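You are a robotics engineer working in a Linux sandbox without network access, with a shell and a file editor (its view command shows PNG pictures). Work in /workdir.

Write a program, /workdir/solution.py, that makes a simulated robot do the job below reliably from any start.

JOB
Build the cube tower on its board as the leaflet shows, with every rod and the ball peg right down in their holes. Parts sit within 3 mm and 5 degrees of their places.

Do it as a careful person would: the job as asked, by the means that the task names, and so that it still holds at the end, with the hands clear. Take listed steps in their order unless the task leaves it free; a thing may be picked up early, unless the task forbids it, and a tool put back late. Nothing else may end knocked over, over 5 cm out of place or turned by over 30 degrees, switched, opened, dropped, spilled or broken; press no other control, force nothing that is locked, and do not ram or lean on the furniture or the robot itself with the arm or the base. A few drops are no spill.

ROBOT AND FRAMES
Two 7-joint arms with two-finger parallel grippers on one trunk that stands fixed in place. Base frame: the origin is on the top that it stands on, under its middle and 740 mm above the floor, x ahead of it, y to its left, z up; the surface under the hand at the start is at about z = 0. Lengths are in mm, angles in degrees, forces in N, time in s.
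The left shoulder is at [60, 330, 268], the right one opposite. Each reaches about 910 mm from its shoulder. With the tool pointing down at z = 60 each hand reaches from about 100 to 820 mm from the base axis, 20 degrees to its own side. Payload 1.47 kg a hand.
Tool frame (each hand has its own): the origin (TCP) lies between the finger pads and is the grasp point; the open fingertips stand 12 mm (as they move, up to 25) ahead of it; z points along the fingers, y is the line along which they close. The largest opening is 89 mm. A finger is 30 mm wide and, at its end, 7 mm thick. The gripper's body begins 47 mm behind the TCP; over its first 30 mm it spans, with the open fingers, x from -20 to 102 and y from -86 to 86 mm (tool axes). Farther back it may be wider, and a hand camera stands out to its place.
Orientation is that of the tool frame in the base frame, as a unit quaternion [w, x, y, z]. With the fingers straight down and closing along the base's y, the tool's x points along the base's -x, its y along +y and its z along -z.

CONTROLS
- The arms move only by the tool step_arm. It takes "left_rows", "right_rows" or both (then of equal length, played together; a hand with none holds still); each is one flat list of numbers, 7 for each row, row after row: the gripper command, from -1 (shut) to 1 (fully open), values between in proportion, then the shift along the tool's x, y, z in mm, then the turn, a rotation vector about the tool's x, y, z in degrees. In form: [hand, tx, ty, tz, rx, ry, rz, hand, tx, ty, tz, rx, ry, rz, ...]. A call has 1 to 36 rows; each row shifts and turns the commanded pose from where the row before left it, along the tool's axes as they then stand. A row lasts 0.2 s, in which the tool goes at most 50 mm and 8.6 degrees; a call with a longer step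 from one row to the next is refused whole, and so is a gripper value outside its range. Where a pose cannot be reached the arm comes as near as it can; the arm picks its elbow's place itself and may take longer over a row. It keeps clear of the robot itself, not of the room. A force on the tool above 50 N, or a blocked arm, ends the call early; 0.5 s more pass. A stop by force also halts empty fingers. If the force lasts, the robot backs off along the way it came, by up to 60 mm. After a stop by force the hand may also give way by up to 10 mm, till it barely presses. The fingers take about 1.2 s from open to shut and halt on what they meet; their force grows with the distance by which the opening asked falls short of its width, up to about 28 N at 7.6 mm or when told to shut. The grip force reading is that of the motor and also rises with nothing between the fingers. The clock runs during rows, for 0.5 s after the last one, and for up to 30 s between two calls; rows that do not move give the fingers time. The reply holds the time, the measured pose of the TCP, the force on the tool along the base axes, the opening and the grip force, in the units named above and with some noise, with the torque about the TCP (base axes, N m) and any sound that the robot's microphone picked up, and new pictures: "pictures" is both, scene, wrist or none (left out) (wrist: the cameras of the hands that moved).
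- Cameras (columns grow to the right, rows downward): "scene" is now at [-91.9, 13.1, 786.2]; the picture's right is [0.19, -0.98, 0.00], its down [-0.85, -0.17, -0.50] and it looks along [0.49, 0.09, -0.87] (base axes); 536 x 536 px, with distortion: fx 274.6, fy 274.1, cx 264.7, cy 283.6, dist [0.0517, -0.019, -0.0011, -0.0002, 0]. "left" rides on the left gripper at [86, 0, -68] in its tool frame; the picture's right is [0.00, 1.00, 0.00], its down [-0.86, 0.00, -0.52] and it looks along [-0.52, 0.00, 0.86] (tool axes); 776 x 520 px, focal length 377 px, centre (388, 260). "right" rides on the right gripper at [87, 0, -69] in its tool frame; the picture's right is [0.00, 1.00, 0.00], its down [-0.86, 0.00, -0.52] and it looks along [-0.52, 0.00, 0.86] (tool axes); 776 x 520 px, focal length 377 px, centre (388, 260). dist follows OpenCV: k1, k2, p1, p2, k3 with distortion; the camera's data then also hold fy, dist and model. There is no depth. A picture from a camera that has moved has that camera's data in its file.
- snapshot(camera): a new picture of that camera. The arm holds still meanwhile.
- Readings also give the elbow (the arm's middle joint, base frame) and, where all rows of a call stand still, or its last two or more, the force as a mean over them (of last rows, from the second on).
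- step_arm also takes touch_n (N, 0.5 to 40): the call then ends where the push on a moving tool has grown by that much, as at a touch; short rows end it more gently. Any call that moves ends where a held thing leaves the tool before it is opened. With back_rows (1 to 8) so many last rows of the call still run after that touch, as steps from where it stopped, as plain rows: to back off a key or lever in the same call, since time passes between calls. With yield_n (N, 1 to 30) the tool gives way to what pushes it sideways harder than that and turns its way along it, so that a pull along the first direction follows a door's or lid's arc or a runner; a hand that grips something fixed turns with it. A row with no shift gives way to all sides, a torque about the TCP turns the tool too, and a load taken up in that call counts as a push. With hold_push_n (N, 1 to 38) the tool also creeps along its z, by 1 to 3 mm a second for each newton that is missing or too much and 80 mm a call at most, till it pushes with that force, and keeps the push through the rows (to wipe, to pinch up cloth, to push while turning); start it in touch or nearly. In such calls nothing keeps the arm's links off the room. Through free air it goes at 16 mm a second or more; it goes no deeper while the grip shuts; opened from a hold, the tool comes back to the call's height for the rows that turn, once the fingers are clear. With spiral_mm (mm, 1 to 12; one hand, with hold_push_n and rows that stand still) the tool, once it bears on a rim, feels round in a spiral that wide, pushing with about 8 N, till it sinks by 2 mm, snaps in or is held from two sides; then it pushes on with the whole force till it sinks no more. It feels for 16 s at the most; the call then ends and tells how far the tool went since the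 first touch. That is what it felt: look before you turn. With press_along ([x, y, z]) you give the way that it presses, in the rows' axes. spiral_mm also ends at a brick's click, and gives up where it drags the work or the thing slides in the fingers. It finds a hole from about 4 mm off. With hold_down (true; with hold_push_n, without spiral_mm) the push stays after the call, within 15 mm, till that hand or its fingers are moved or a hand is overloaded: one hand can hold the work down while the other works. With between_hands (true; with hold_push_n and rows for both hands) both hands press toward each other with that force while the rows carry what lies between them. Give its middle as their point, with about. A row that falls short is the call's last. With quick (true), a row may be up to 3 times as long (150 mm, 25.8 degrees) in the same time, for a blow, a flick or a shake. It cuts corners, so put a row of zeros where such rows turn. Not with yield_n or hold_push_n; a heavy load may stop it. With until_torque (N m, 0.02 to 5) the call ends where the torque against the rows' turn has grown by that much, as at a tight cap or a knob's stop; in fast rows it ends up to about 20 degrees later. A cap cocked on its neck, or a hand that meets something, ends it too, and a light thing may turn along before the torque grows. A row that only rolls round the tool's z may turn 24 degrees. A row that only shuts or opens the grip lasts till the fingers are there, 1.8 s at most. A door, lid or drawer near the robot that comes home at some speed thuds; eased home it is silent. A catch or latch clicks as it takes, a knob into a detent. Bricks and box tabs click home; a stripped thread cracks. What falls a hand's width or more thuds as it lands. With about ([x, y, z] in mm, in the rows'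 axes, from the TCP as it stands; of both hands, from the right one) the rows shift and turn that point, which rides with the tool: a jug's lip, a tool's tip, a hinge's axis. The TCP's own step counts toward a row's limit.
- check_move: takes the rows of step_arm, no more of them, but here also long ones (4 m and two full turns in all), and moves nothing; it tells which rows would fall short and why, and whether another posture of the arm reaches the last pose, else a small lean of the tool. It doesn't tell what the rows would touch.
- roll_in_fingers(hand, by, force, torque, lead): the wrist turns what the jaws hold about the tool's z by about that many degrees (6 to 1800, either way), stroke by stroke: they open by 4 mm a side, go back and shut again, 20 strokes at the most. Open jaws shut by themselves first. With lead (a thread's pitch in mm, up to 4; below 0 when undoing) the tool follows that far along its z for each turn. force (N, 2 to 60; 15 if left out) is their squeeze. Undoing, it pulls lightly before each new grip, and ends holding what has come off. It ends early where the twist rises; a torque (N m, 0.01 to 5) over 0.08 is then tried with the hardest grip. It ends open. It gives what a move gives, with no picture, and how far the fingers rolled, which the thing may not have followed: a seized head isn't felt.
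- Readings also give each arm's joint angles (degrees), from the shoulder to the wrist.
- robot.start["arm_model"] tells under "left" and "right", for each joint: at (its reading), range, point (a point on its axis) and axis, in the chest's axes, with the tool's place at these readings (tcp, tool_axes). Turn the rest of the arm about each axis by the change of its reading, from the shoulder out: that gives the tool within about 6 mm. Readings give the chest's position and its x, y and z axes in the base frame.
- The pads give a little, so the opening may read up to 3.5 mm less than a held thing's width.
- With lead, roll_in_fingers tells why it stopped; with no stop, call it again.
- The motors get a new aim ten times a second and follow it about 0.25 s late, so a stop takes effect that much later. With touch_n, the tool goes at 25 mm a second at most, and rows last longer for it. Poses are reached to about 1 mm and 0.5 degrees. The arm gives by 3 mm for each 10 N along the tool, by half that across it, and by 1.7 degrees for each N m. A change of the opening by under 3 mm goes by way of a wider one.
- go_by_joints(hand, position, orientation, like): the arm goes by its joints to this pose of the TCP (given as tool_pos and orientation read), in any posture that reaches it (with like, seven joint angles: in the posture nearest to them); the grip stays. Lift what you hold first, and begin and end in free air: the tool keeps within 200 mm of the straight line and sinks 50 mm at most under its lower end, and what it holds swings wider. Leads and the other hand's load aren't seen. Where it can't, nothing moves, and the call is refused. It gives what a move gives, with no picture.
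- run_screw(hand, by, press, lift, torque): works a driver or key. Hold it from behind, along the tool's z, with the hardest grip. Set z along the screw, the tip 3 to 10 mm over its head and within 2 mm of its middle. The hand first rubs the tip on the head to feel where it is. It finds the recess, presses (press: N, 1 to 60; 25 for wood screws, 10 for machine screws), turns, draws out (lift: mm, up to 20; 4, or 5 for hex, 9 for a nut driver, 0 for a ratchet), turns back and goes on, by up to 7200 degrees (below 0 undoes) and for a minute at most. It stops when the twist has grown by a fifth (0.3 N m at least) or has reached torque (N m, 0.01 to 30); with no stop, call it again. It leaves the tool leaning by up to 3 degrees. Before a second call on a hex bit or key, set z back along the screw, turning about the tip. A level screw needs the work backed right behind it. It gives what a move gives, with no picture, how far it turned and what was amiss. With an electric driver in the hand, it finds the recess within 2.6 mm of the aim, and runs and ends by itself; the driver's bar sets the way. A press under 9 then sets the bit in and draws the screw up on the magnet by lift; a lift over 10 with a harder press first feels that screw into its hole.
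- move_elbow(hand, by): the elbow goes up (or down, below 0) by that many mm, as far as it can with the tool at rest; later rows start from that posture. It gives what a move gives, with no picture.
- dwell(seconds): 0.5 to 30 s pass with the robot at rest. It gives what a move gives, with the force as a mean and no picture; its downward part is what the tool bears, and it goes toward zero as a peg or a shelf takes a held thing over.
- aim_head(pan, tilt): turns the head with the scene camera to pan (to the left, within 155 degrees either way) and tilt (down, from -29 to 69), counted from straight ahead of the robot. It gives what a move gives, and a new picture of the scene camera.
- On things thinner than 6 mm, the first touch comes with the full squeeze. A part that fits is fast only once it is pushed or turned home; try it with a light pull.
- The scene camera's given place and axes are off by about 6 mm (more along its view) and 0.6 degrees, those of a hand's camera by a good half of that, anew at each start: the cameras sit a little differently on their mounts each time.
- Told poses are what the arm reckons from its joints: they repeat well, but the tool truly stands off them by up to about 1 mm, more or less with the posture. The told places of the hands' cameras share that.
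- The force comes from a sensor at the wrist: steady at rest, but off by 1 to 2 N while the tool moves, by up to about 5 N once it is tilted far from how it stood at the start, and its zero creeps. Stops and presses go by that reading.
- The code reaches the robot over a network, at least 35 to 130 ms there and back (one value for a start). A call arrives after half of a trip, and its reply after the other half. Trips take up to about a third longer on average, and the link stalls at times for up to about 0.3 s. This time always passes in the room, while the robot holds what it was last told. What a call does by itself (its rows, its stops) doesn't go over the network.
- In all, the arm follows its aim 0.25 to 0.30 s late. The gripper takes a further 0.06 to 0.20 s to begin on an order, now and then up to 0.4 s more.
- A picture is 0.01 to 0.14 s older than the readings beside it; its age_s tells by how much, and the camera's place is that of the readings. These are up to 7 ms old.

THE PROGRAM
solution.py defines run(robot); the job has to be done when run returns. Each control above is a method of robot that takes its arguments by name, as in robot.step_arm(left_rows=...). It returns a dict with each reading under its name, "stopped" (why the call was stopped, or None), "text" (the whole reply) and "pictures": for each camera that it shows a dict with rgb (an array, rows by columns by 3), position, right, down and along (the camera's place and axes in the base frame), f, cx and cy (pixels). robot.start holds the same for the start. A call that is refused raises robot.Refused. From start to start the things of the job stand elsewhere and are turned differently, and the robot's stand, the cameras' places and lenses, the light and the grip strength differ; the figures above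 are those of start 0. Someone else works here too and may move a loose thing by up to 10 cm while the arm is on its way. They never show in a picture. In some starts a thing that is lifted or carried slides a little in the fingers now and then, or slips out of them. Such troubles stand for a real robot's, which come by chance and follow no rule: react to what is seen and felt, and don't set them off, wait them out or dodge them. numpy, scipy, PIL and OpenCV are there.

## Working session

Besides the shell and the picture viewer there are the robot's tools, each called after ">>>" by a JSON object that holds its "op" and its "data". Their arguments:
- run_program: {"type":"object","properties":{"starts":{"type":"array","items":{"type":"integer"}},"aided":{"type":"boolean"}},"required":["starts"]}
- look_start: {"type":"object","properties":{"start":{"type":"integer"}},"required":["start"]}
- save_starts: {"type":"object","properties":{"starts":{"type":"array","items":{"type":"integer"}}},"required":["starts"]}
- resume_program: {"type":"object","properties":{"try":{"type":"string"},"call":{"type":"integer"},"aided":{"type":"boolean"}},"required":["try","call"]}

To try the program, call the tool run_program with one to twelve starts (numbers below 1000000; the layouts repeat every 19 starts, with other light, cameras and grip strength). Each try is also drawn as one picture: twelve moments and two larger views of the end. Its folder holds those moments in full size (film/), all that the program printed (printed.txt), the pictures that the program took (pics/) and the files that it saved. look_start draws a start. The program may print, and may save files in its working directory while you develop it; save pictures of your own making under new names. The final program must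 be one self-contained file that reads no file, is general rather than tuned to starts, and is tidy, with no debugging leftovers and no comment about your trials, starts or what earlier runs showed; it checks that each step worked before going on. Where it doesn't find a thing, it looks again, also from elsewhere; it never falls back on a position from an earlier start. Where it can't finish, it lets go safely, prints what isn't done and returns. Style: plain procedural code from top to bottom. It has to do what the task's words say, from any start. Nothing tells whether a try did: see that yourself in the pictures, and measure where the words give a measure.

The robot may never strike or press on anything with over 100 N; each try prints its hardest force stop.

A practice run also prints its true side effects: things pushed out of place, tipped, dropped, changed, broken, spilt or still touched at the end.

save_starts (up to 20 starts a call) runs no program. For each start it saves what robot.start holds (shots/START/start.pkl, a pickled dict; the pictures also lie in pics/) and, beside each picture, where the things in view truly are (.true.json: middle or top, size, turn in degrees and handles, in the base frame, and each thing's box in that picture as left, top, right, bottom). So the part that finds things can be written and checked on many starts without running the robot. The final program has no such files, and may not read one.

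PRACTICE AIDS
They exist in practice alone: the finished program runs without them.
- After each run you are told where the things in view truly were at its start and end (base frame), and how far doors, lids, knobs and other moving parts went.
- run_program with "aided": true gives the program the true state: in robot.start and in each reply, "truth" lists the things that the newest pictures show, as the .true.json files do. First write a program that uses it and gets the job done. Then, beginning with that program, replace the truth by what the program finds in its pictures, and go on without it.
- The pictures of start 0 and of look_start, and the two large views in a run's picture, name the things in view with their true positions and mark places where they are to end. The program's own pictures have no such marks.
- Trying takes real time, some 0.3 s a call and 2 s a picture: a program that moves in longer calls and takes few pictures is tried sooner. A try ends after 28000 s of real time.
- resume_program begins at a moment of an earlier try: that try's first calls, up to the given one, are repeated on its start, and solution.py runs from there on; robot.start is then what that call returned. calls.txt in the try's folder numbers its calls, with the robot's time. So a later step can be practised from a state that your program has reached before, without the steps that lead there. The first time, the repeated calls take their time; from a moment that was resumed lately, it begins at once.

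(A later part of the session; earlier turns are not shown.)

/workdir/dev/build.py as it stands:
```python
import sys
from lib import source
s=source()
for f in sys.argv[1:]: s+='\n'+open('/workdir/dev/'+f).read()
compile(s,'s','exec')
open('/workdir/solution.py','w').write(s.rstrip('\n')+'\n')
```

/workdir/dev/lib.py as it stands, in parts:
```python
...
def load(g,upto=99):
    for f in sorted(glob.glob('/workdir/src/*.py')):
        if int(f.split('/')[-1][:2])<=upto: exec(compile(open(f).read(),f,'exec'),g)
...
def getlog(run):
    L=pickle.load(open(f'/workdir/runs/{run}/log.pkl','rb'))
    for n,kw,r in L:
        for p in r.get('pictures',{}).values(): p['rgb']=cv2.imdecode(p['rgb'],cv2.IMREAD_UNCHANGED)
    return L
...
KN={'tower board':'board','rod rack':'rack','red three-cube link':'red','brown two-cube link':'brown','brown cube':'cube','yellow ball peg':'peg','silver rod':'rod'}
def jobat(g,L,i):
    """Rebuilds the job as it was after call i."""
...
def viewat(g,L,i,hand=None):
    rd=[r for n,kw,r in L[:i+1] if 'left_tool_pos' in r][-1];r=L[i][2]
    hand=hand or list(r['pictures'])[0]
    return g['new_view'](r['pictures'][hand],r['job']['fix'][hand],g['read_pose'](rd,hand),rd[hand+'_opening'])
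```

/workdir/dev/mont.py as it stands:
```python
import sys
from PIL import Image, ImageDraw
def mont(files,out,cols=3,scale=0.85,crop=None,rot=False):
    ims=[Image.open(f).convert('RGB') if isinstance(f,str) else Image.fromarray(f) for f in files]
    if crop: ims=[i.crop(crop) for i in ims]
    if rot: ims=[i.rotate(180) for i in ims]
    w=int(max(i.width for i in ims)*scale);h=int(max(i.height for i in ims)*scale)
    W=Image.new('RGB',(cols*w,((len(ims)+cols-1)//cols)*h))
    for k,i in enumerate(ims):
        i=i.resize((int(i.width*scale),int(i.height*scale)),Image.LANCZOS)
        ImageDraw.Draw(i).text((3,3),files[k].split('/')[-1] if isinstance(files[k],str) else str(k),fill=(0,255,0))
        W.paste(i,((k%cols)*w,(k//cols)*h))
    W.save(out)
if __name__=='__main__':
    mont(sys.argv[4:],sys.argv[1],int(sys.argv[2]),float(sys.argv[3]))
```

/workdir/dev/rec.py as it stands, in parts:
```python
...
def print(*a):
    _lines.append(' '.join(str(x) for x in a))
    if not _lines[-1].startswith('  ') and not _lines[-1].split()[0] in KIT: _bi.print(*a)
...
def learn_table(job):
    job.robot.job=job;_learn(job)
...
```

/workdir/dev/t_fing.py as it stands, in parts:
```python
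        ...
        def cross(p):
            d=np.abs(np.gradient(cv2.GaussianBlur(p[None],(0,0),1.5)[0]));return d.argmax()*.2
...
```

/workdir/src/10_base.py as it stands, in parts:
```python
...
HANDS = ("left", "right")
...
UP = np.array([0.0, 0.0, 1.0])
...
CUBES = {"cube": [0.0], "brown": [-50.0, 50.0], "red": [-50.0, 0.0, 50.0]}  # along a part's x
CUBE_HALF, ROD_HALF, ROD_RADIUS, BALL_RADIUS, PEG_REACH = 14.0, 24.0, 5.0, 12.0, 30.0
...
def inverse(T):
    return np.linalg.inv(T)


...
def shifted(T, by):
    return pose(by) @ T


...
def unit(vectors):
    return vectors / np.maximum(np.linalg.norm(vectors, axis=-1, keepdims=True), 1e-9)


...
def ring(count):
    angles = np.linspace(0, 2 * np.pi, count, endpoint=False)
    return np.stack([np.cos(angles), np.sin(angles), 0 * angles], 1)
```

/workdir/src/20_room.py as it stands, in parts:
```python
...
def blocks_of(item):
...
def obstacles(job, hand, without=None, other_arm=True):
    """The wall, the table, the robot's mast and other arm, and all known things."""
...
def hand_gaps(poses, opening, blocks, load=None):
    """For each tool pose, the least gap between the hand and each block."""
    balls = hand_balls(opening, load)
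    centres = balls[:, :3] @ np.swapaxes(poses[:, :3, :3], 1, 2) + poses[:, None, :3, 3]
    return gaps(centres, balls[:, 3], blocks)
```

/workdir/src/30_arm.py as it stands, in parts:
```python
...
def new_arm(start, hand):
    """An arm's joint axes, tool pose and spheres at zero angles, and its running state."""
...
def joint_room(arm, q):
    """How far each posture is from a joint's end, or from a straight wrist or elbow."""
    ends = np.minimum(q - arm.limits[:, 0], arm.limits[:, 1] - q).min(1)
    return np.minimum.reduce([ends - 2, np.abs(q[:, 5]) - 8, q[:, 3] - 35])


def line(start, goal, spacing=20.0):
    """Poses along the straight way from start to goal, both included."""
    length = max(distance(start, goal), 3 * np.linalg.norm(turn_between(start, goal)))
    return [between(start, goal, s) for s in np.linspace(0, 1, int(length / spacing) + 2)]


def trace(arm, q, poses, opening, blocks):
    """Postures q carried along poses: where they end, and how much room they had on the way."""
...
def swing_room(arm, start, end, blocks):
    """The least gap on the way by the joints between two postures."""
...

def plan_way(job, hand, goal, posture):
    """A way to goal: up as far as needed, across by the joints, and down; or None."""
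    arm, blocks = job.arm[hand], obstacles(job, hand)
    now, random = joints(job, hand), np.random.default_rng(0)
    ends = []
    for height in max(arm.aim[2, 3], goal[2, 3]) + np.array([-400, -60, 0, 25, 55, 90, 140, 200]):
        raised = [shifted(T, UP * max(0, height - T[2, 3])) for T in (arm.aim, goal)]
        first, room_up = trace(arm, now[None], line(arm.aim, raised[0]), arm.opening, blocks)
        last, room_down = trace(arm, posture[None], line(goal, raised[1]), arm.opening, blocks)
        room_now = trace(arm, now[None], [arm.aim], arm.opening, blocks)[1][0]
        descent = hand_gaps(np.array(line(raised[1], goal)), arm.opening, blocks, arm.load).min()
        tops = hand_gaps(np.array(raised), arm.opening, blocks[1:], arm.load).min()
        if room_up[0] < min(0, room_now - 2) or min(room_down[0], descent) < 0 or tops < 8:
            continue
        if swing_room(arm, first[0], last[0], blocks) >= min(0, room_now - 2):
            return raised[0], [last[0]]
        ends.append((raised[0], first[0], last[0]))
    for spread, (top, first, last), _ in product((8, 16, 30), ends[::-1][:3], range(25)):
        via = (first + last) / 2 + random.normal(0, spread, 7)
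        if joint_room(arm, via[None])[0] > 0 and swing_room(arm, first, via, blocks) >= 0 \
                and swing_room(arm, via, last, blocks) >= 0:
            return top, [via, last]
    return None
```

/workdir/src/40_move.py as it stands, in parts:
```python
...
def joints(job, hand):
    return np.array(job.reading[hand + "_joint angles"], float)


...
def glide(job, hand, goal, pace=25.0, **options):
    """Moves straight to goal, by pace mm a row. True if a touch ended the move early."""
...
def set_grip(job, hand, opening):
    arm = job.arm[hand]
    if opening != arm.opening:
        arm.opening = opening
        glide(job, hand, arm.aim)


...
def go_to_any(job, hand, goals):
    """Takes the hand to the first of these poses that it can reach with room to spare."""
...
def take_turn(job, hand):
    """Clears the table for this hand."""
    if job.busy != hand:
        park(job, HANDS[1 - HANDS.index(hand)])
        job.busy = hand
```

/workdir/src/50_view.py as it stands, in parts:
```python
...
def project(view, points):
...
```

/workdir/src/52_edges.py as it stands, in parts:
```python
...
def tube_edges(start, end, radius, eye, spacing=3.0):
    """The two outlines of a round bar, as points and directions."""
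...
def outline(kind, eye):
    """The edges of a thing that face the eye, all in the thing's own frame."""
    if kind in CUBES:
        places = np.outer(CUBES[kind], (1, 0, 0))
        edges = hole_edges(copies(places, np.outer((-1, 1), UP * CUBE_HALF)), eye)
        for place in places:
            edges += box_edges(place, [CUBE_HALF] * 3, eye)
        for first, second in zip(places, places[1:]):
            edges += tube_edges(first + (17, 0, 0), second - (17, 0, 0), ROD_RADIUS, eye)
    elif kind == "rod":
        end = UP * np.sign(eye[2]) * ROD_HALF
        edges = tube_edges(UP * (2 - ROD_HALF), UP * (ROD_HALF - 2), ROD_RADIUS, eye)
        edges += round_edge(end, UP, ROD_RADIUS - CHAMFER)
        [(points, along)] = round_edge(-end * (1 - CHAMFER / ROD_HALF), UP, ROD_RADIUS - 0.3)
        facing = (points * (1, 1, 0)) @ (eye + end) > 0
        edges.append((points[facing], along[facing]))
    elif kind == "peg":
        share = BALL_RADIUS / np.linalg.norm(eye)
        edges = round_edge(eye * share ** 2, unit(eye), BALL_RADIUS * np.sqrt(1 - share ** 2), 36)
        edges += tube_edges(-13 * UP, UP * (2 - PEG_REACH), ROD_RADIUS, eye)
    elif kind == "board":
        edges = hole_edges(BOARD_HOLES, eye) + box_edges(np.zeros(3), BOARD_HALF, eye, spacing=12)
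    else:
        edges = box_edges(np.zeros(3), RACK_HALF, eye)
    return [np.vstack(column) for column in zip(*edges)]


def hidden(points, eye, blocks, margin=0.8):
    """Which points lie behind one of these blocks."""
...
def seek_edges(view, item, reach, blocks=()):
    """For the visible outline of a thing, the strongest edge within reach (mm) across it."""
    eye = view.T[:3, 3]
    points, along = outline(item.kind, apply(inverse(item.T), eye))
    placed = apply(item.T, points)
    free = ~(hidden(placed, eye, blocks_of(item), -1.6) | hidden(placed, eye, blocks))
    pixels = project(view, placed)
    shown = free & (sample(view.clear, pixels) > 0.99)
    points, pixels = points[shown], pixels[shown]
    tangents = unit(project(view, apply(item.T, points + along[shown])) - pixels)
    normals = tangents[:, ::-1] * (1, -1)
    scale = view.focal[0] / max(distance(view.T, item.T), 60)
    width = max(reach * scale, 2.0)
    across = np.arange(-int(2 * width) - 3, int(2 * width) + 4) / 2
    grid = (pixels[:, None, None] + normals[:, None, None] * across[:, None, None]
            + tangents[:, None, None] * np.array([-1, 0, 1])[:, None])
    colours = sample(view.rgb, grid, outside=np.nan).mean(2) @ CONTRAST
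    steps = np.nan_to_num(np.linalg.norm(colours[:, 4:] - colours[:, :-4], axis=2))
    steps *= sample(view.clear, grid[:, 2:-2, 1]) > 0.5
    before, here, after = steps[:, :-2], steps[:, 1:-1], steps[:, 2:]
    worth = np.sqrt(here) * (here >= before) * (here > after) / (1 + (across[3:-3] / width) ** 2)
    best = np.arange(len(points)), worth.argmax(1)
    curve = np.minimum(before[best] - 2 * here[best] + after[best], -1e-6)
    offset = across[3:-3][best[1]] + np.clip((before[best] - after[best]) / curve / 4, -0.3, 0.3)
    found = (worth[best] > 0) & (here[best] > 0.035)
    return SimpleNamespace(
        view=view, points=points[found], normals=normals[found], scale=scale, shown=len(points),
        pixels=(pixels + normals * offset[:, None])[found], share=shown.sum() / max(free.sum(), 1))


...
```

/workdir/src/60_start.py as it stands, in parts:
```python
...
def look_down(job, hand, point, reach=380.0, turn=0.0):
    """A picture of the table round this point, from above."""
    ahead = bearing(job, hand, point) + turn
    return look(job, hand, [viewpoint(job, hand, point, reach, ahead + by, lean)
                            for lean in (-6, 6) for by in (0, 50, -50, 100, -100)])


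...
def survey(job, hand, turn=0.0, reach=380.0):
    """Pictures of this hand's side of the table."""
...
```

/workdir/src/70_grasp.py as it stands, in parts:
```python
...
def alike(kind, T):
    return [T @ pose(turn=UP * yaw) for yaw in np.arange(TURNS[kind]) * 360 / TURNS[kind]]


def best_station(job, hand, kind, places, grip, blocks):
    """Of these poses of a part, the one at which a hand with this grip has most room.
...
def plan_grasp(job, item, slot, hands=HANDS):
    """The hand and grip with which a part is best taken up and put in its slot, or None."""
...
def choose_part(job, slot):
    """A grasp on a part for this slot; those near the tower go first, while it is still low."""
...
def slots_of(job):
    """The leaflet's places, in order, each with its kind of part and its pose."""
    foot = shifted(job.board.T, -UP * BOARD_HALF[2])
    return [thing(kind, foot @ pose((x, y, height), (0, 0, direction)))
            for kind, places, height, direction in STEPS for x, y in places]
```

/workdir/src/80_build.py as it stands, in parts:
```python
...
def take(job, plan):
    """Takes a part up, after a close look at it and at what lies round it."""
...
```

View /workdir/v/a.png

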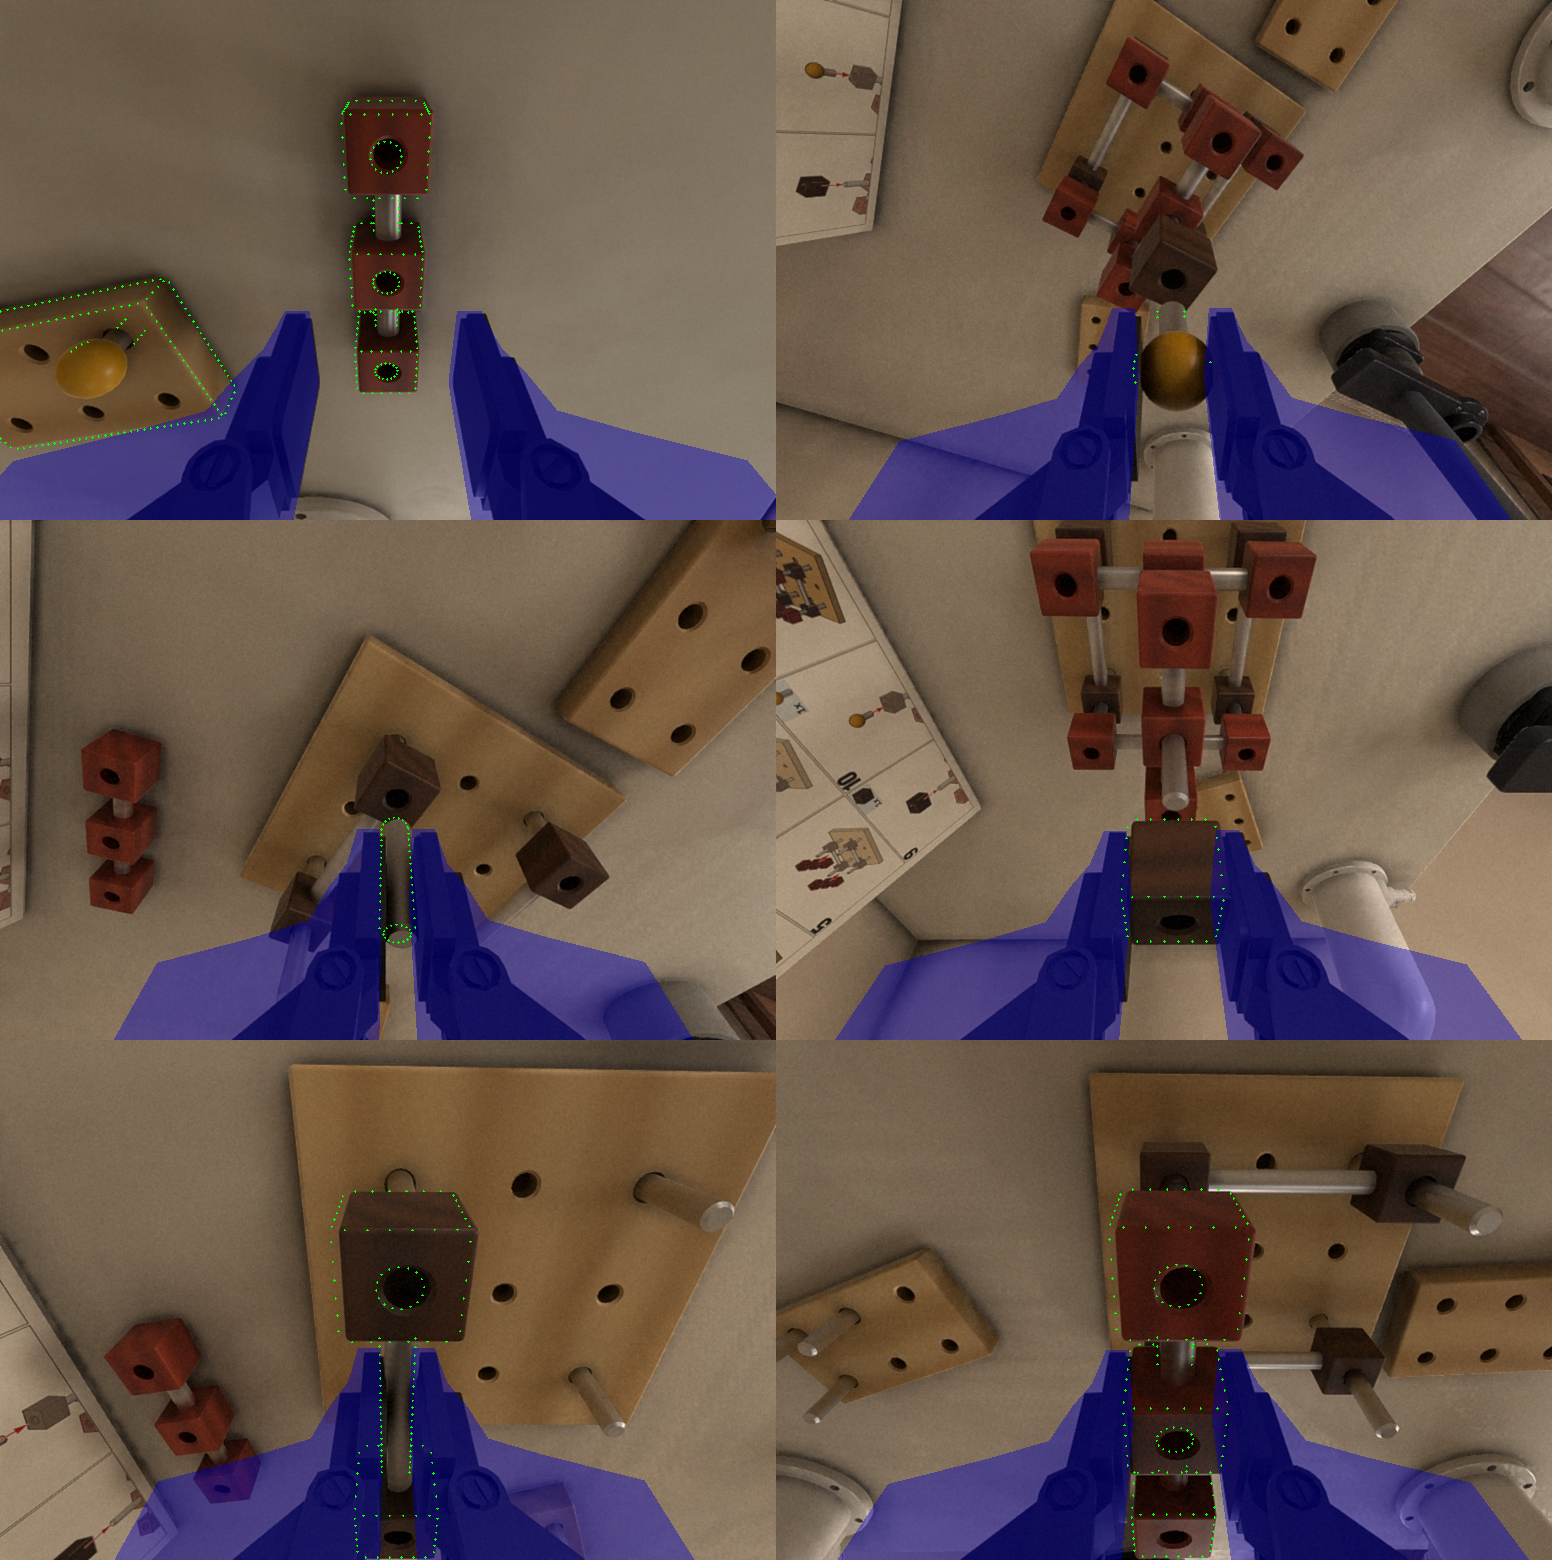

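```bash
cd /workdir; python3 - <<'E'
p='src/52_edges.py';s=open(p).read()
s=s.replace('''        edges += tube_edges(-13 * UP, UP * (2 - PEG_REACH), ROD_RADIUS, eye)
''','''        for points, along in tube_edges(-13 * UP, UP * (2 - PEG_REACH), ROD_RADIUS, eye):
            beside = np.linalg.norm(np.cross(points, unit(eye - points)), axis=1) > BALL_RADIUS + 1
            edges.append((points[beside], along[beside]))
''')
s=s.replace('''    free = ~(hidden(placed, eye, blocks_of(item), -1.6) | hidden(placed, eye, blocks))
''','''    own = blocks_of(item) if item.kind in CUBES else []
    free = ~(hidden(placed, eye, own, -1.6) | hidden(placed, eye, blocks))
''')
open(p,'w').write(s)
p='src/30_arm.py';s=open(p).read()
a=s.index('def plan_way')
s=s[:a]+'''def way_up(arm, start, posture, height, blocks):
    """A free straight way up to this height, slanting if need be: the pose and posture at its top."""
    rise = max(0, height - start[2, 3])
    near = hand_gaps(start[None], arm.opening, blocks, arm.load)[0]
    room_now = trace(arm, posture[None], [start], arm.opening, blocks)[1][0]
    for slant in np.vstack([0 * UP, 0.5 * ring(8)])[:9 if rise > 30 and near.min() > -3 else 1]:
        poses = line(start, shifted(start, rise * (UP + slant)))
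        room = hand_gaps(np.array(poses), arm.opening, blocks, arm.load)
        if (room >= np.minimum(near - 1, 0)).all() and room[-1, 1:].min() >= 8:
            top, arm_room = trace(arm, posture[None], poses, arm.opening, blocks)
            if arm_room[0] >= min(0, room_now - 2):
                return SimpleNamespace(T=poses[-1], posture=top[0], room=min(0, arm_room[0]))
    return None


def plan_way(job, hand, goal, posture):
    """A way to goal: up as far as needed, across by the joints, and down; or None."""
    arm, blocks = job.arm[hand], obstacles(job, hand)
    random, tops, ends = np.random.default_rng(0), [], []
    for height in max(arm.aim[2, 3], goal[2, 3]) + np.array([-400, -60, 0, 25, 55, 90, 140, 200]):
        top = way_up(arm, arm.aim, joints(job, hand), height, blocks)
        end = way_up(arm, goal, posture, height, blocks)
        if top and end and swing_room(arm, top.posture, end.posture, blocks) >= top.room - 2:
            return top.T, [end.posture]
        tops += [top] * bool(top)
        ends += [end] * bool(end)
    for spread, _ in product((8, 16, 30) if tops and ends else (), range(80)):
        top, end = (found[-1 - random.integers(min(len(found), 4))] for found in (tops, ends))
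        via = (top.posture + end.posture) / 2 + random.normal(0, spread, 7)
        if joint_room(arm, via[None])[0] > 0 and swing_room(arm, top.posture, via, blocks) >= top.room - 2 \\
                and swing_room(arm, via, end.posture, blocks) >= -2:
            return top.T, [via, end.posture]
    return None


'''
open(p,'w').write(s)
E
cd dev; cat > t_33.py <<'E'
from lib import *
import time
load(globals())
L=getlog('008_start33')
for i in (179,180):
    job=jobat(globals(),L,i);a=job.arm['right'];slot=job.slots[0]
    put = best_station(job, 'right', 'brown', alike('brown', slot.T), inverse(a.load.T), obstacles(job, 'right'))
    t=time.time();w=plan_way(job,'right',shifted(put.place@inverse(a.load.T),UP*28),put.posture);print(i,w and (w[0][:3,3].round(),np.round(w[1])),time.time()-t)
E
python3 t_33.py
cat > exp4.py <<'E'

def run(robot):
    job = SimpleNamespace(robot=robot, reading=robot.start, things=[], built=[], unseen=[], busy=None,
                          board=None, arm={hand: new_arm(robot.start, hand) for hand in HANDS})
    learn_table(job)
    job.slots = slots_of(job)
    rng=np.random.default_rng(int(abs(robot.start['left_joint angles'][0])*10+abs(job.board.T[0,3])*100))
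    for kind in ('rod','rod','rod','brown','rod','red','rod','cube','rod','peg','red','rod','brown','red'):
        try:
            slot=job.slots[0] if kind=='rod' else [s for s in job.slots if s.kind==kind][0]
            plan=choose_part(job,slot)
            if plan is None: continue
            take_turn(job,plan.hand);plan=plan_grasp(job,plan.item,slot,[plan.hand]);hand=plan.hand
            take(job,plan)
            arm=job.arm[hand];src=arm.aim.copy();share=rng.choice([0,0.3,0.6,0.9]);z=rng.uniform(src[2,3],230)
            p=src[:3,3]+(job.board.T[:3,3]-src[:3,3])*share;p[2]=z
            if share>0 or rng.random()<0.5:
                goal=shifted(src,p-src[:3,3])
                go_to_any(job,hand,[goal]+[shifted(goal,UP*k) for k in (30,60)])
            where=arm.aim[:3,3].copy();arm.load=None
            set_grip(job,hand,89.0)
            print('dropped',kind,where.round(),'call',len(robot.log))
            for reach,turn in ((280,0),(300,90),(300,-90)):
                look_down(job,hand,where*(1,1,0),reach,turn)
        except Trouble as e:
            print('T',e)
            try:
                job.arm[job.busy].load=None;set_grip(job,job.busy,60.0);glide(job,job.busy,shifted(job.arm[job.busy].aim,UP*60))
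            except Trouble: pass
    for hand in HANDS: survey(job,hand)
E
python3 build.py exp4.py rec.py
```

```text
179 (array([216., 253., 196.]), array([[  22.,   13.,   39.,  101.,  -33.,   51., -105.],
       [  57.,   -7.,    0.,  129.,  -13.,   79.,  -28.]])) 0.615886926651001
180 None 0.1749565601348877
```

```bash
cd /workdir; sed -i 's/\[:9 if rise > 30 and near.min() > -3 else 1\]/[:9 if rise > 30 else 1]/' src/30_arm.py; cd dev; python3 t_33.py; python3 build.py exp4.py rec.py
```

```text
179 (array([216., 253., 196.]), array([[  22.,   13.,   39.,  101.,  -33.,   51., -105.],
       [  57.,   -7.,    0.,  129.,  -13.,   79.,  -28.]])) 0.6534347534179688
180 (array([190., 254., 236.]), array([[ 30.,  20.,  42., 110., -26.,  79., -92.],
       [ 57., -10.,   1., 120., -12.,  91., -30.]])) 0.48319196701049805
```

>>> {"op": "run_program", "data": {"starts": [38,41,44,47], "aided": true}}

```text
start 38: the program ran to its end; ended at 423 s after 252 calls; force stops 0; side effects: none; picture: runs/009_start38/film.png
truly, at the start (base frame, mm): silver rod middle [290.0, 278.0, 32.0], turned -95.0 degrees; silver rod middle [286.0, 234.0, 32.0], turned -95.0 degrees; silver rod middle [282.0, 190.0, 32.0], turned -95.0 degrees; silver rod middle [334.0, 274.0, 32.0], turned -95.0 degrees; brown two-cube link middle [224.0, 240.0, 14.0], turned 90.0 degrees; brown two-cube link middle [192.0, 400.0, 14.0], turned 156.0 degrees; silver rod middle [330.0, 230.0, 32.0], turned -95.0 degrees; silver rod middle [326.0, 186.0, 32.0], turned -95.0 degrees; red three-cube link middle [489.0, -64.0, 14.0], turned -76.0 degrees; red three-cube link middle [488.0, -213.0, 14.0], turned 121.0 degrees; silver rod middle [249.0, -208.0, 32.0],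 turned -94.0 degrees; red three-cube link middle [427.0, 214.0, 14.0], turned -91.0 degrees; brown cube middle [321.0, 371.0, 14.0], turned -44.0 degrees; yellow ball peg middle [385.0, -286.0, 21.0], turned 34.0 degrees; leaflet middle [660.0, 5.0, 133.0], turned -92.0 degrees; rod rack middle [308.0, 232.0, 10.0], turned -95.0 degrees
truly, at the end (base frame, mm): silver rod middle [293.0, 280.0, 32.0], turned -94.0 degrees; silver rod middle [288.0, 231.0, 32.0], turned -96.0 degrees; silver rod middle [282.0, 190.0, 32.0], turned -95.0 degrees; silver rod middle [333.0, 273.0, 32.0], turned -95.0 degrees; brown two-cube link middle [293.0, 114.0, 34.0], turned 91.0 degrees; brown two-cube link middle [252.0, 296.0, 27.0], turned 129.0 degrees; silver rod middle [331.0, 230.0, 32.0], turned -94.0 degrees; silver rod middle [331.0, 87.0, 44.0], turned -128.0 degrees; silver rod middle [327.0, 5.0, 44.0], turned -50.0 degrees; silver rod middle [253.0, -165.0, 32.0], turned -94.0 degrees; red three-cube link middle [397.0, -12.0, 34.0], turned -78.0 degrees; red three-cube link middle [439.0, -148.0, 14.0], turned 128.0 degrees; silver rod middle [250.0, -209.0, 32.0], turned -94.0 degrees; silver rod middle [322.0, -38.0, 44.0], turned -63.0 degrees; red three-cube link middle [378.0, 102.0, 34.0], turned -138.0 degrees; silver rod middle [297.0, -168.0, 32.0], turned -94.0 degrees
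dropped rod [321. -38. 129.] call 48
dropped rod [327.   5. 190.] call 64
dropped rod [332.  86. 122.] call 81
dropped brown [291. 106. 147.] call 99
T the fingers met something on their way to the rod
dropped red [397. -14. 218.] call 122
T the fingers met something on their way to the rod
dropped cube [327. 266. 171.] call 146
T the fingers met something on their way to the rod
dropped peg [ 355. -103.  117.] call 170
dropped red [372.  97. 214.] call 187
T the fingers met something on their way to the rod
dropped brown [239. 284. 136.] call 212
dropped red [ 442. -144.  161.] call 229
real 500 s, cpu 32 s, calls 253

start 41: the program ran to its end; ended at 449 s after 271 calls; force stops 0; side effects: none; picture: runs/009_start41/film.png
truly, at the start (base frame, mm): silver rod middle [275.0, 154.0, 32.0], turned -102.0 degrees; silver rod middle [266.0, 111.0, 32.0], turned -102.0 degrees; silver rod middle [257.0, 68.0, 32.0], turned -102.0 degrees; silver rod middle [318.0, 145.0, 32.0], turned -102.0 degrees; brown two-cube link middle [241.0, 311.0, 14.0], turned 42.0 degrees; brown two-cube link middle [424.0, 108.0, 14.0], turned -40.0 degrees; silver rod middle [309.0, 102.0, 32.0], turned -102.0 degrees; silver rod middle [300.0, 59.0, 32.0], turned -102.0 degrees; silver rod middle [257.0, -233.0, 32.0], turned -96.0 degrees; silver rod middle [252.0, -277.0, 32.0], turned -96.0 degrees; red three-cube link middle [422.0, -296.0, 14.0], turned -74.0 degrees; red three-cube link middle [521.0, -311.0, 14.0], turned -71.0 degrees; silver rod middle [248.0, -320.0, 32.0], turned -96.0 degrees; silver rod middle [301.0, -238.0, 32.0], turned -96.0 degrees; red three-cube link middle [490.0, -48.0, 14.0], turned 83.0 degrees; silver rod middle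 [296.0, -281.0, 32.0], turned -96.0 degrees
truly, at the end (base frame, mm): silver rod middle [275.0, 153.0, 32.0], turned -102.0 degrees; silver rod middle [266.0, 110.0, 32.0], turned -102.0 degrees; silver rod middle [257.0, 67.0, 32.0], turned -148.0 degrees; silver rod middle [318.0, 144.0, 32.0], turned -102.0 degrees; brown two-cube link middle [241.0, 311.0, 14.0], turned 42.0 degrees; brown two-cube link middle [371.0, -5.0, 34.0], turned -40.0 degrees; silver rod middle [349.0, 112.0, 15.0], turned -84.0 degrees; silver rod middle [298.0, -61.0, 25.0], turned -105.0 degrees; silver rod middle [293.0, -81.0, 25.0], turned -112.0 degrees; silver rod middle [252.0, -276.0, 32.0], turned -96.0 degrees; red three-cube link middle [422.0, -296.0, 14.0], turned -74.0 degrees; red three-cube link middle [346.0, -105.0, 38.0], turned -77.0 degrees; silver rod middle [248.0, -320.0, 32.0], turned -96.0 degrees; silver rod middle [343.0, -182.0, 5.0], turned -75.0 degrees; red three-cube link middle [371.0, -60.0, 44.0], turned 107.0 degrees; silver rod middle [296.0, -281.0, 32.0], turned -96.0 degrees
dropped rod [331. -67. 201.] call 49
dropped rod [ 301. -235.  114.] call 65
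dropped rod [257.  67. 112.] call 81
dropped brown [370.  -5.  94.] call 97
dropped rod [327. -96. 169.] call 113
dropped red [397. -68. 194.] call 130
dropped rod [ 310. -191.  189.] call 146
dropped cube [368. 134. 175.] call 163
dropped rod [316.  47. 183.] call 179
dropped peg [ 371. -209.  116.] call 196
dropped red [ 421. -296.  147.] call 212
dropped rod [257.  67. 111.] call 228
T no free way for the right hand
dropped red [ 353. -104.  204.] call 248
real 524 s, cpu 36 s, calls 272

start 44: the program ran to its end; ended at 509 s after 284 calls; force stops 0; side effects: none; picture: runs/009_start44/film.png
truly, at the start (base frame, mm): silver rod middle [109.0, 35.0, 32.0], turned -93.0 degrees; silver rod middle [106.0, -9.0, 32.0], turned -93.0 degrees; silver rod middle [153.0, 32.0, 32.0], turned -93.0 degrees; brown two-cube link middle [82.0, 196.0, 14.0], turned -161.0 degrees; brown two-cube link middle [485.0, 173.0, 14.0], turned 43.0 degrees; silver rod middle [150.0, -12.0, 32.0], turned -93.0 degrees; silver rod middle [147.0, -56.0, 32.0], turned -93.0 degrees; silver rod middle [203.0, -296.0, 32.0], turned -67.0 degrees; silver rod middle [220.0, -337.0, 32.0], turned -67.0 degrees; red three-cube link middle [395.0, -376.0, 14.0], turned 93.0 degrees; red three-cube link middle [489.0, -485.0, 14.0], turned -124.0 degrees; silver rod middle [237.0, -377.0, 32.0], turned -67.0 degrees; silver rod middle [243.0, -279.0, 32.0], turned -67.0 degrees; red three-cube link middle [435.0, -84.0, 14.0], turned 81.0 degrees; silver rod middle [260.0, -320.0, 32.0], turned -67.0 degrees; brown cube middle [288.0, 238.0, 14.0], turned -76.0 degrees
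truly, at the end (base frame, mm): silver rod middle [109.0, 35.0, 32.0], turned -93.0 degrees; silver rod middle [106.0, -9.0, 32.0], turned -93.0 degrees; silver rod middle [210.0, -100.0, 44.0], turned -89.0 degrees; silver rod middle [153.0, 32.0, 32.0], turned -93.0 degrees; brown two-cube link middle [82.0, 196.0, 14.0], turned -161.0 degrees; brown two-cube link middle [485.0, 173.0, 14.0], turned 43.0 degrees; silver rod middle [271.0, -118.0, 44.0], turned -81.0 degrees; silver rod middle [150.0, -53.0, 32.0], turned -69.0 degrees; silver rod middle [96.0, -200.0, 5.0], turned 143.0 degrees; silver rod middle [220.0, -337.0, 32.0], turned -67.0 degrees; red three-cube link middle [333.0, -233.0, 31.0], turned 140.0 degrees; red three-cube link middle [489.0, -485.0, 14.0], turned -124.0 degrees; silver rod middle [237.0, -378.0, 32.0], turned -67.0 degrees; silver rod middle [268.0, -190.0, 44.0], turned -67.0 degrees; red three-cube link middle [336.0, -116.0, 34.0], turned 78.0 degrees; silver rod middle [259.0, -138.0, 25.0], turned -116.0 degrees
dropped rod [ 244. -279.  130.] call 49
dropped rod [147. -55. 159.] call 64
dropped rod [ 271. -118.  115.] call 87
dropped brown [486. 173. 196.] call 104
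dropped rod [ 230. -247.  175.] call 120
dropped red [389. -98. 131.] call 135
dropped rod [ 269. -189.  168.] call 152
dropped cube [284. 128. 203.] call 171
dropped rod [ 282. -149.  180.] call 191
dropped peg [ 234. -358.  179.] call 208
dropped red [ 344. -117.  160.] call 224
dropped rod [213. -99. 160.] call 240
T no free way for the left hand
dropped red [ 329. -228.  133.] call 261
real 583 s, cpu 48 s, calls 285

start 47: the program ran to its end; ended at 418 s after 248 calls; force stops 0; side effects: none; picture: runs/009_start47/film.png
truly, at the start (base frame, mm): silver rod middle [360.0, 172.0, 32.0], turned -96.0 degrees; silver rod middle [356.0, 128.0, 32.0], turned -96.0 degrees; silver rod middle [351.0, 84.0, 32.0], turned -96.0 degrees; silver rod middle [404.0, 167.0, 32.0], turned -96.0 degrees; brown two-cube link middle [263.0, 312.0, 14.0], turned 147.0 degrees; brown two-cube link middle [527.0, 282.0, 14.0], turned 173.0 degrees; silver rod middle [399.0, 123.0, 32.0], turned -96.0 degrees; silver rod middle [394.0, 80.0, 32.0], turned -96.0 degrees; silver rod middle [327.0, -226.0, 32.0], turned -102.0 degrees; silver rod middle [318.0, -269.0, 32.0], turned -102.0 degrees; red three-cube link middle [116.0, -152.0, 14.0], turned 69.0 degrees; red three-cube link middle [513.0, -286.0, 14.0], turned 70.0 degrees; silver rod middle [309.0, -312.0, 32.0], turned -102.0 degrees; silver rod middle [370.0, -235.0, 32.0], turned -102.0 degrees; red three-cube link middle [506.0, -20.0, 14.0], turned 75.0 degrees; silver rod middle [361.0, -278.0, 32.0], turned -102.0 degrees
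truly, at the end (base frame, mm): silver rod middle [360.0, 172.0, 32.0], turned -96.0 degrees; silver rod middle [355.0, 128.0, 32.0], turned -107.0 degrees; silver rod middle [337.0, -64.0, 44.0], turned -111.0 degrees; silver rod middle [404.0, 167.0, 32.0], turned -96.0 degrees; brown two-cube link middle [263.0, 312.0, 14.0], turned 147.0 degrees; brown two-cube link middle [527.0, 282.0, 14.0], turned 173.0 degrees; silver rod middle [399.0, 123.0, 32.0], turned -96.0 degrees; silver rod middle [359.0, -17.0, 44.0], turned -109.0 degrees; silver rod middle [329.0, -183.0, 24.0], turned -90.0 degrees; silver rod middle [327.0, -156.0, 44.0], turned -88.0 degrees; red three-cube link middle [116.0, -152.0, 14.0], turned 69.0 degrees; red three-cube link middle [513.0, -286.0, 14.0], turned 70.0 degrees; silver rod middle [309.0, -313.0, 32.0], turned -102.0 degrees; silver rod middle [360.0, -189.0, 24.0], turned -89.0 degrees; red three-cube link middle [402.0, -56.0, 34.0], turned 75.0 degrees; silver rod middle [346.0, -160.0, 44.0], turned -89.0 degrees
dropped rod [ 330. -183.  165.] call 48
dropped rod [ 359. -189.  176.] call 64
dropped rod [336. -64. 196.] call 81
T no free way for the right hand
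dropped rod [358. -16. 156.] call 102
dropped red [403. -56. 139.] call 119
dropped rod [ 328. -156.  205.] call 135
dropped cube [367.  81. 138.] call 152
dropped rod [ 345. -160.  179.] call 169
dropped peg [ 336. -105.  150.] call 185
T the left arm fell short
dropped rod [355. 128. 112.] call 211
T no free way for the right hand
T the left arm fell short
real 487 s, cpu 40 s, calls 249
```

```bash
cd /workdir/dev; cat > t_drop.py <<'E'
from lib import *
load(globals());G=globals()
crops=[]
for run_ in ('009_start38','009_start41','009_start44','009_start47'):
    L=getlog(run_)
    for line_ in open(f'../runs/{run_}/lines.txt'):
        if not line_.startswith('dropped'): continue
        kind=line_.split()[1];c=int(line_.split()[-1])
        before=[t for i in range(c-2,c-1) for t in L[i][2].get('truth',[])]
        p=np.array([float(x) for x in line_.split('[')[1].split(']')[0].split()])
        snaps=[i for i in range(c,min(c+12,len(L))) if L[i][0]=='snapshot' and 'look_down' in L[i][2]['where']][:3]
        ts=[t for s in snaps for t in L[s][2]['truth'] if KN.get(t['name'])==kind]
        if not ts: print(run_,kind,'none');continue
        t=min(ts,key=lambda t:np.linalg.norm(np.array(t['centre'][:2])-p[:2])+(15 if t['centre'][2]==32 else 0))
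        print(run_,c,kind,p,t['centre'],t['yaw'],t['tilt'],t['size'])
        if t['tilt']>3:
          for s in snaps[:2]:
            v=viewat(G,L,s);u=project(v,t['centre']).astype(int);im=np.pad(v.raw['rgb'],((100,100),(100,100),(0,0)))
            u=np.clip(u,0,(775,519));crops.append(cv2.resize(im[u[1]:u[1]+200,u[0]:u[0]+200],None,fx=1.3,fy=1.3,interpolation=cv2.INTER_CUBIC))
mont(crops,'../v/a.png',6,1)
E
python3 t_drop.py
```

```text
009_start38 48 rod [321. -38. 129.] [322.0, -38.0, 44.0] -63.0 0 [10.0, 10.0, 48.0]
009_start38 64 rod [327.   5. 190.] [327.0, 5.0, 44.0] -50.0 0 [10.0, 10.0, 48.0]
009_start38 81 rod [332.  86. 122.] [331.0, 87.0, 44.0] -128.0 0 [10.0, 10.0, 48.0]
009_start38 99 brown [291. 106. 147.] [291.0, 112.0, 34.0] 91.0 0 [128.0, 28.0, 28.0]
009_start38 122 red [397. -14. 218.] [397.0, -12.0, 34.0] -78.0 0 [128.0, 28.0, 28.0]
009_start38 146 cube [327. 266. 171.] [311.0, 237.0, 34.0] -15.0 90 [28.0, 28.0, 28.0]
009_start38 peg none
009_start38 187 red [372.  97. 214.] [378.0, 102.0, 34.0] -138.0 90 [128.0, 28.0, 28.0]
009_start38 212 brown [239. 284. 136.] [252.0, 296.0, 27.0] 129.0 12 [128.0, 28.0, 28.0]
009_start38 229 red [ 442. -144.  161.] [439.0, -148.0, 14.0] 128.0 0 [128.0, 28.0, 28.0]
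009_start41 49 rod [331. -67. 201.] [331.0, -68.0, 44.0] -117.0 0 [10.0, 10.0, 48.0]
009_start41 65 rod [ 301. -235.  114.] [300.0, -237.0, 32.0] -77.0 0 [10.0, 10.0, 48.0]
009_start41 81 rod [257.  67. 112.] [257.0, 68.0, 32.0] -125.0 0 [10.0, 10.0, 48.0]
009_start41 97 brown [370.  -5.  94.] [371.0, -6.0, 34.0] -40.0 0 [128.0, 28.0, 28.0]
009_start41 113 rod [327. -96. 169.] [327.0, -95.0, 44.0] -115.0 0 [10.0, 10.0, 48.0]
009_start41 130 red [397. -68. 194.] [370.0, -61.0, 44.0] 106.0 12 [128.0, 28.0, 28.0]
009_start41 146 rod [ 310. -191.  189.] [343.0, -182.0, 5.0] -75.0 90 [10.0, 10.0, 48.0]
009_start41 cube none
009_start41 179 rod [316.  47. 183.] [349.0, 112.0, 15.0] -84.0 119 [10.0, 10.0, 48.0]
009_start41 peg none
009_start41 212 red [ 421. -296.  147.] [422.0, -296.0, 14.0] -74.0 0 [128.0, 28.0, 28.0]
009_start41 228 rod [257.  67. 111.] [257.0, 67.0, 32.0] -148.0 0 [10.0, 10.0, 48.0]
009_start41 248 red [ 353. -104.  204.] [346.0, -105.0, 38.0] -77.0 22 [128.0, 28.0, 28.0]
009_start44 49 rod [ 244. -279.  130.] [243.0, -279.0, 32.0] -67.0 0 [10.0, 10.0, 48.0]
009_start44 64 rod [147. -55. 159.] [150.0, -53.0, 32.0] -69.0 11 [10.0, 10.0, 48.0]
009_start44 87 rod [ 271. -118.  115.] [271.0, -118.0, 44.0] -81.0 0 [10.0, 10.0, 48.0]
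009_start44 104 brown [486. 173. 196.] [485.0, 173.0, 14.0] 43.0 0 [128.0, 28.0, 28.0]
009_start44 120 rod [ 230. -247.  175.] [243.0, -279.0, 32.0] -67.0 0 [10.0, 10.0, 48.0]
009_start44 135 red [389. -98. 131.] [433.0, -99.0, 14.0] 77.0 90 [128.0, 28.0, 28.0]
009_start44 152 rod [ 269. -189.  168.] [268.0, -190.0, 44.0] -67.0 0 [10.0, 10.0, 48.0]
009_start44 cube none
009_start44 191 rod [ 282. -149.  180.] [259.0, -138.0, 25.0] -116.0 90 [10.0, 10.0, 48.0]
009_start44 peg none
009_start44 224 red [ 344. -117.  160.] [336.0, -116.0, 34.0] 78.0 90 [128.0, 28.0, 28.0]
009_start44 240 rod [213. -99. 160.] [210.0, -100.0, 44.0] -89.0 0 [10.0, 10.0, 48.0]
009_start44 261 red [ 329. -228.  133.] [333.0, -233.0, 31.0] 140.0 22 [128.0, 28.0, 28.0]
009_start47 48 rod [ 330. -183.  165.] [329.0, -183.0, 24.0] -90.0 0 [10.0, 10.0, 48.0]
009_start47 64 rod [ 359. -189.  176.] [360.0, -189.0, 24.0] -89.0 0 [10.0, 10.0, 48.0]
009_start47 81 rod [336. -64. 196.] [337.0, -64.0, 44.0] -111.0 0 [10.0, 10.0, 48.0]
009_start47 102 rod [358. -16. 156.] [359.0, -17.0, 44.0] -109.0 0 [10.0, 10.0, 48.0]
009_start47 119 red [403. -56. 139.] [402.0, -56.0, 34.0] 75.0 0 [128.0, 28.0, 28.0]
009_start47 135 rod [ 328. -156.  205.] [327.0, -156.0, 44.0] -88.0 0 [10.0, 10.0, 48.0]
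009_start47 cube none
009_start47 169 rod [ 345. -160.  179.] [346.0, -160.0, 44.0] -89.0 0 [10.0, 10.0, 48.0]
009_start47 peg none
009_start47 211 rod [355. 128. 112.] [355.0, 128.0, 32.0] -107.0 0 [10.0, 10.0, 48.0]
```

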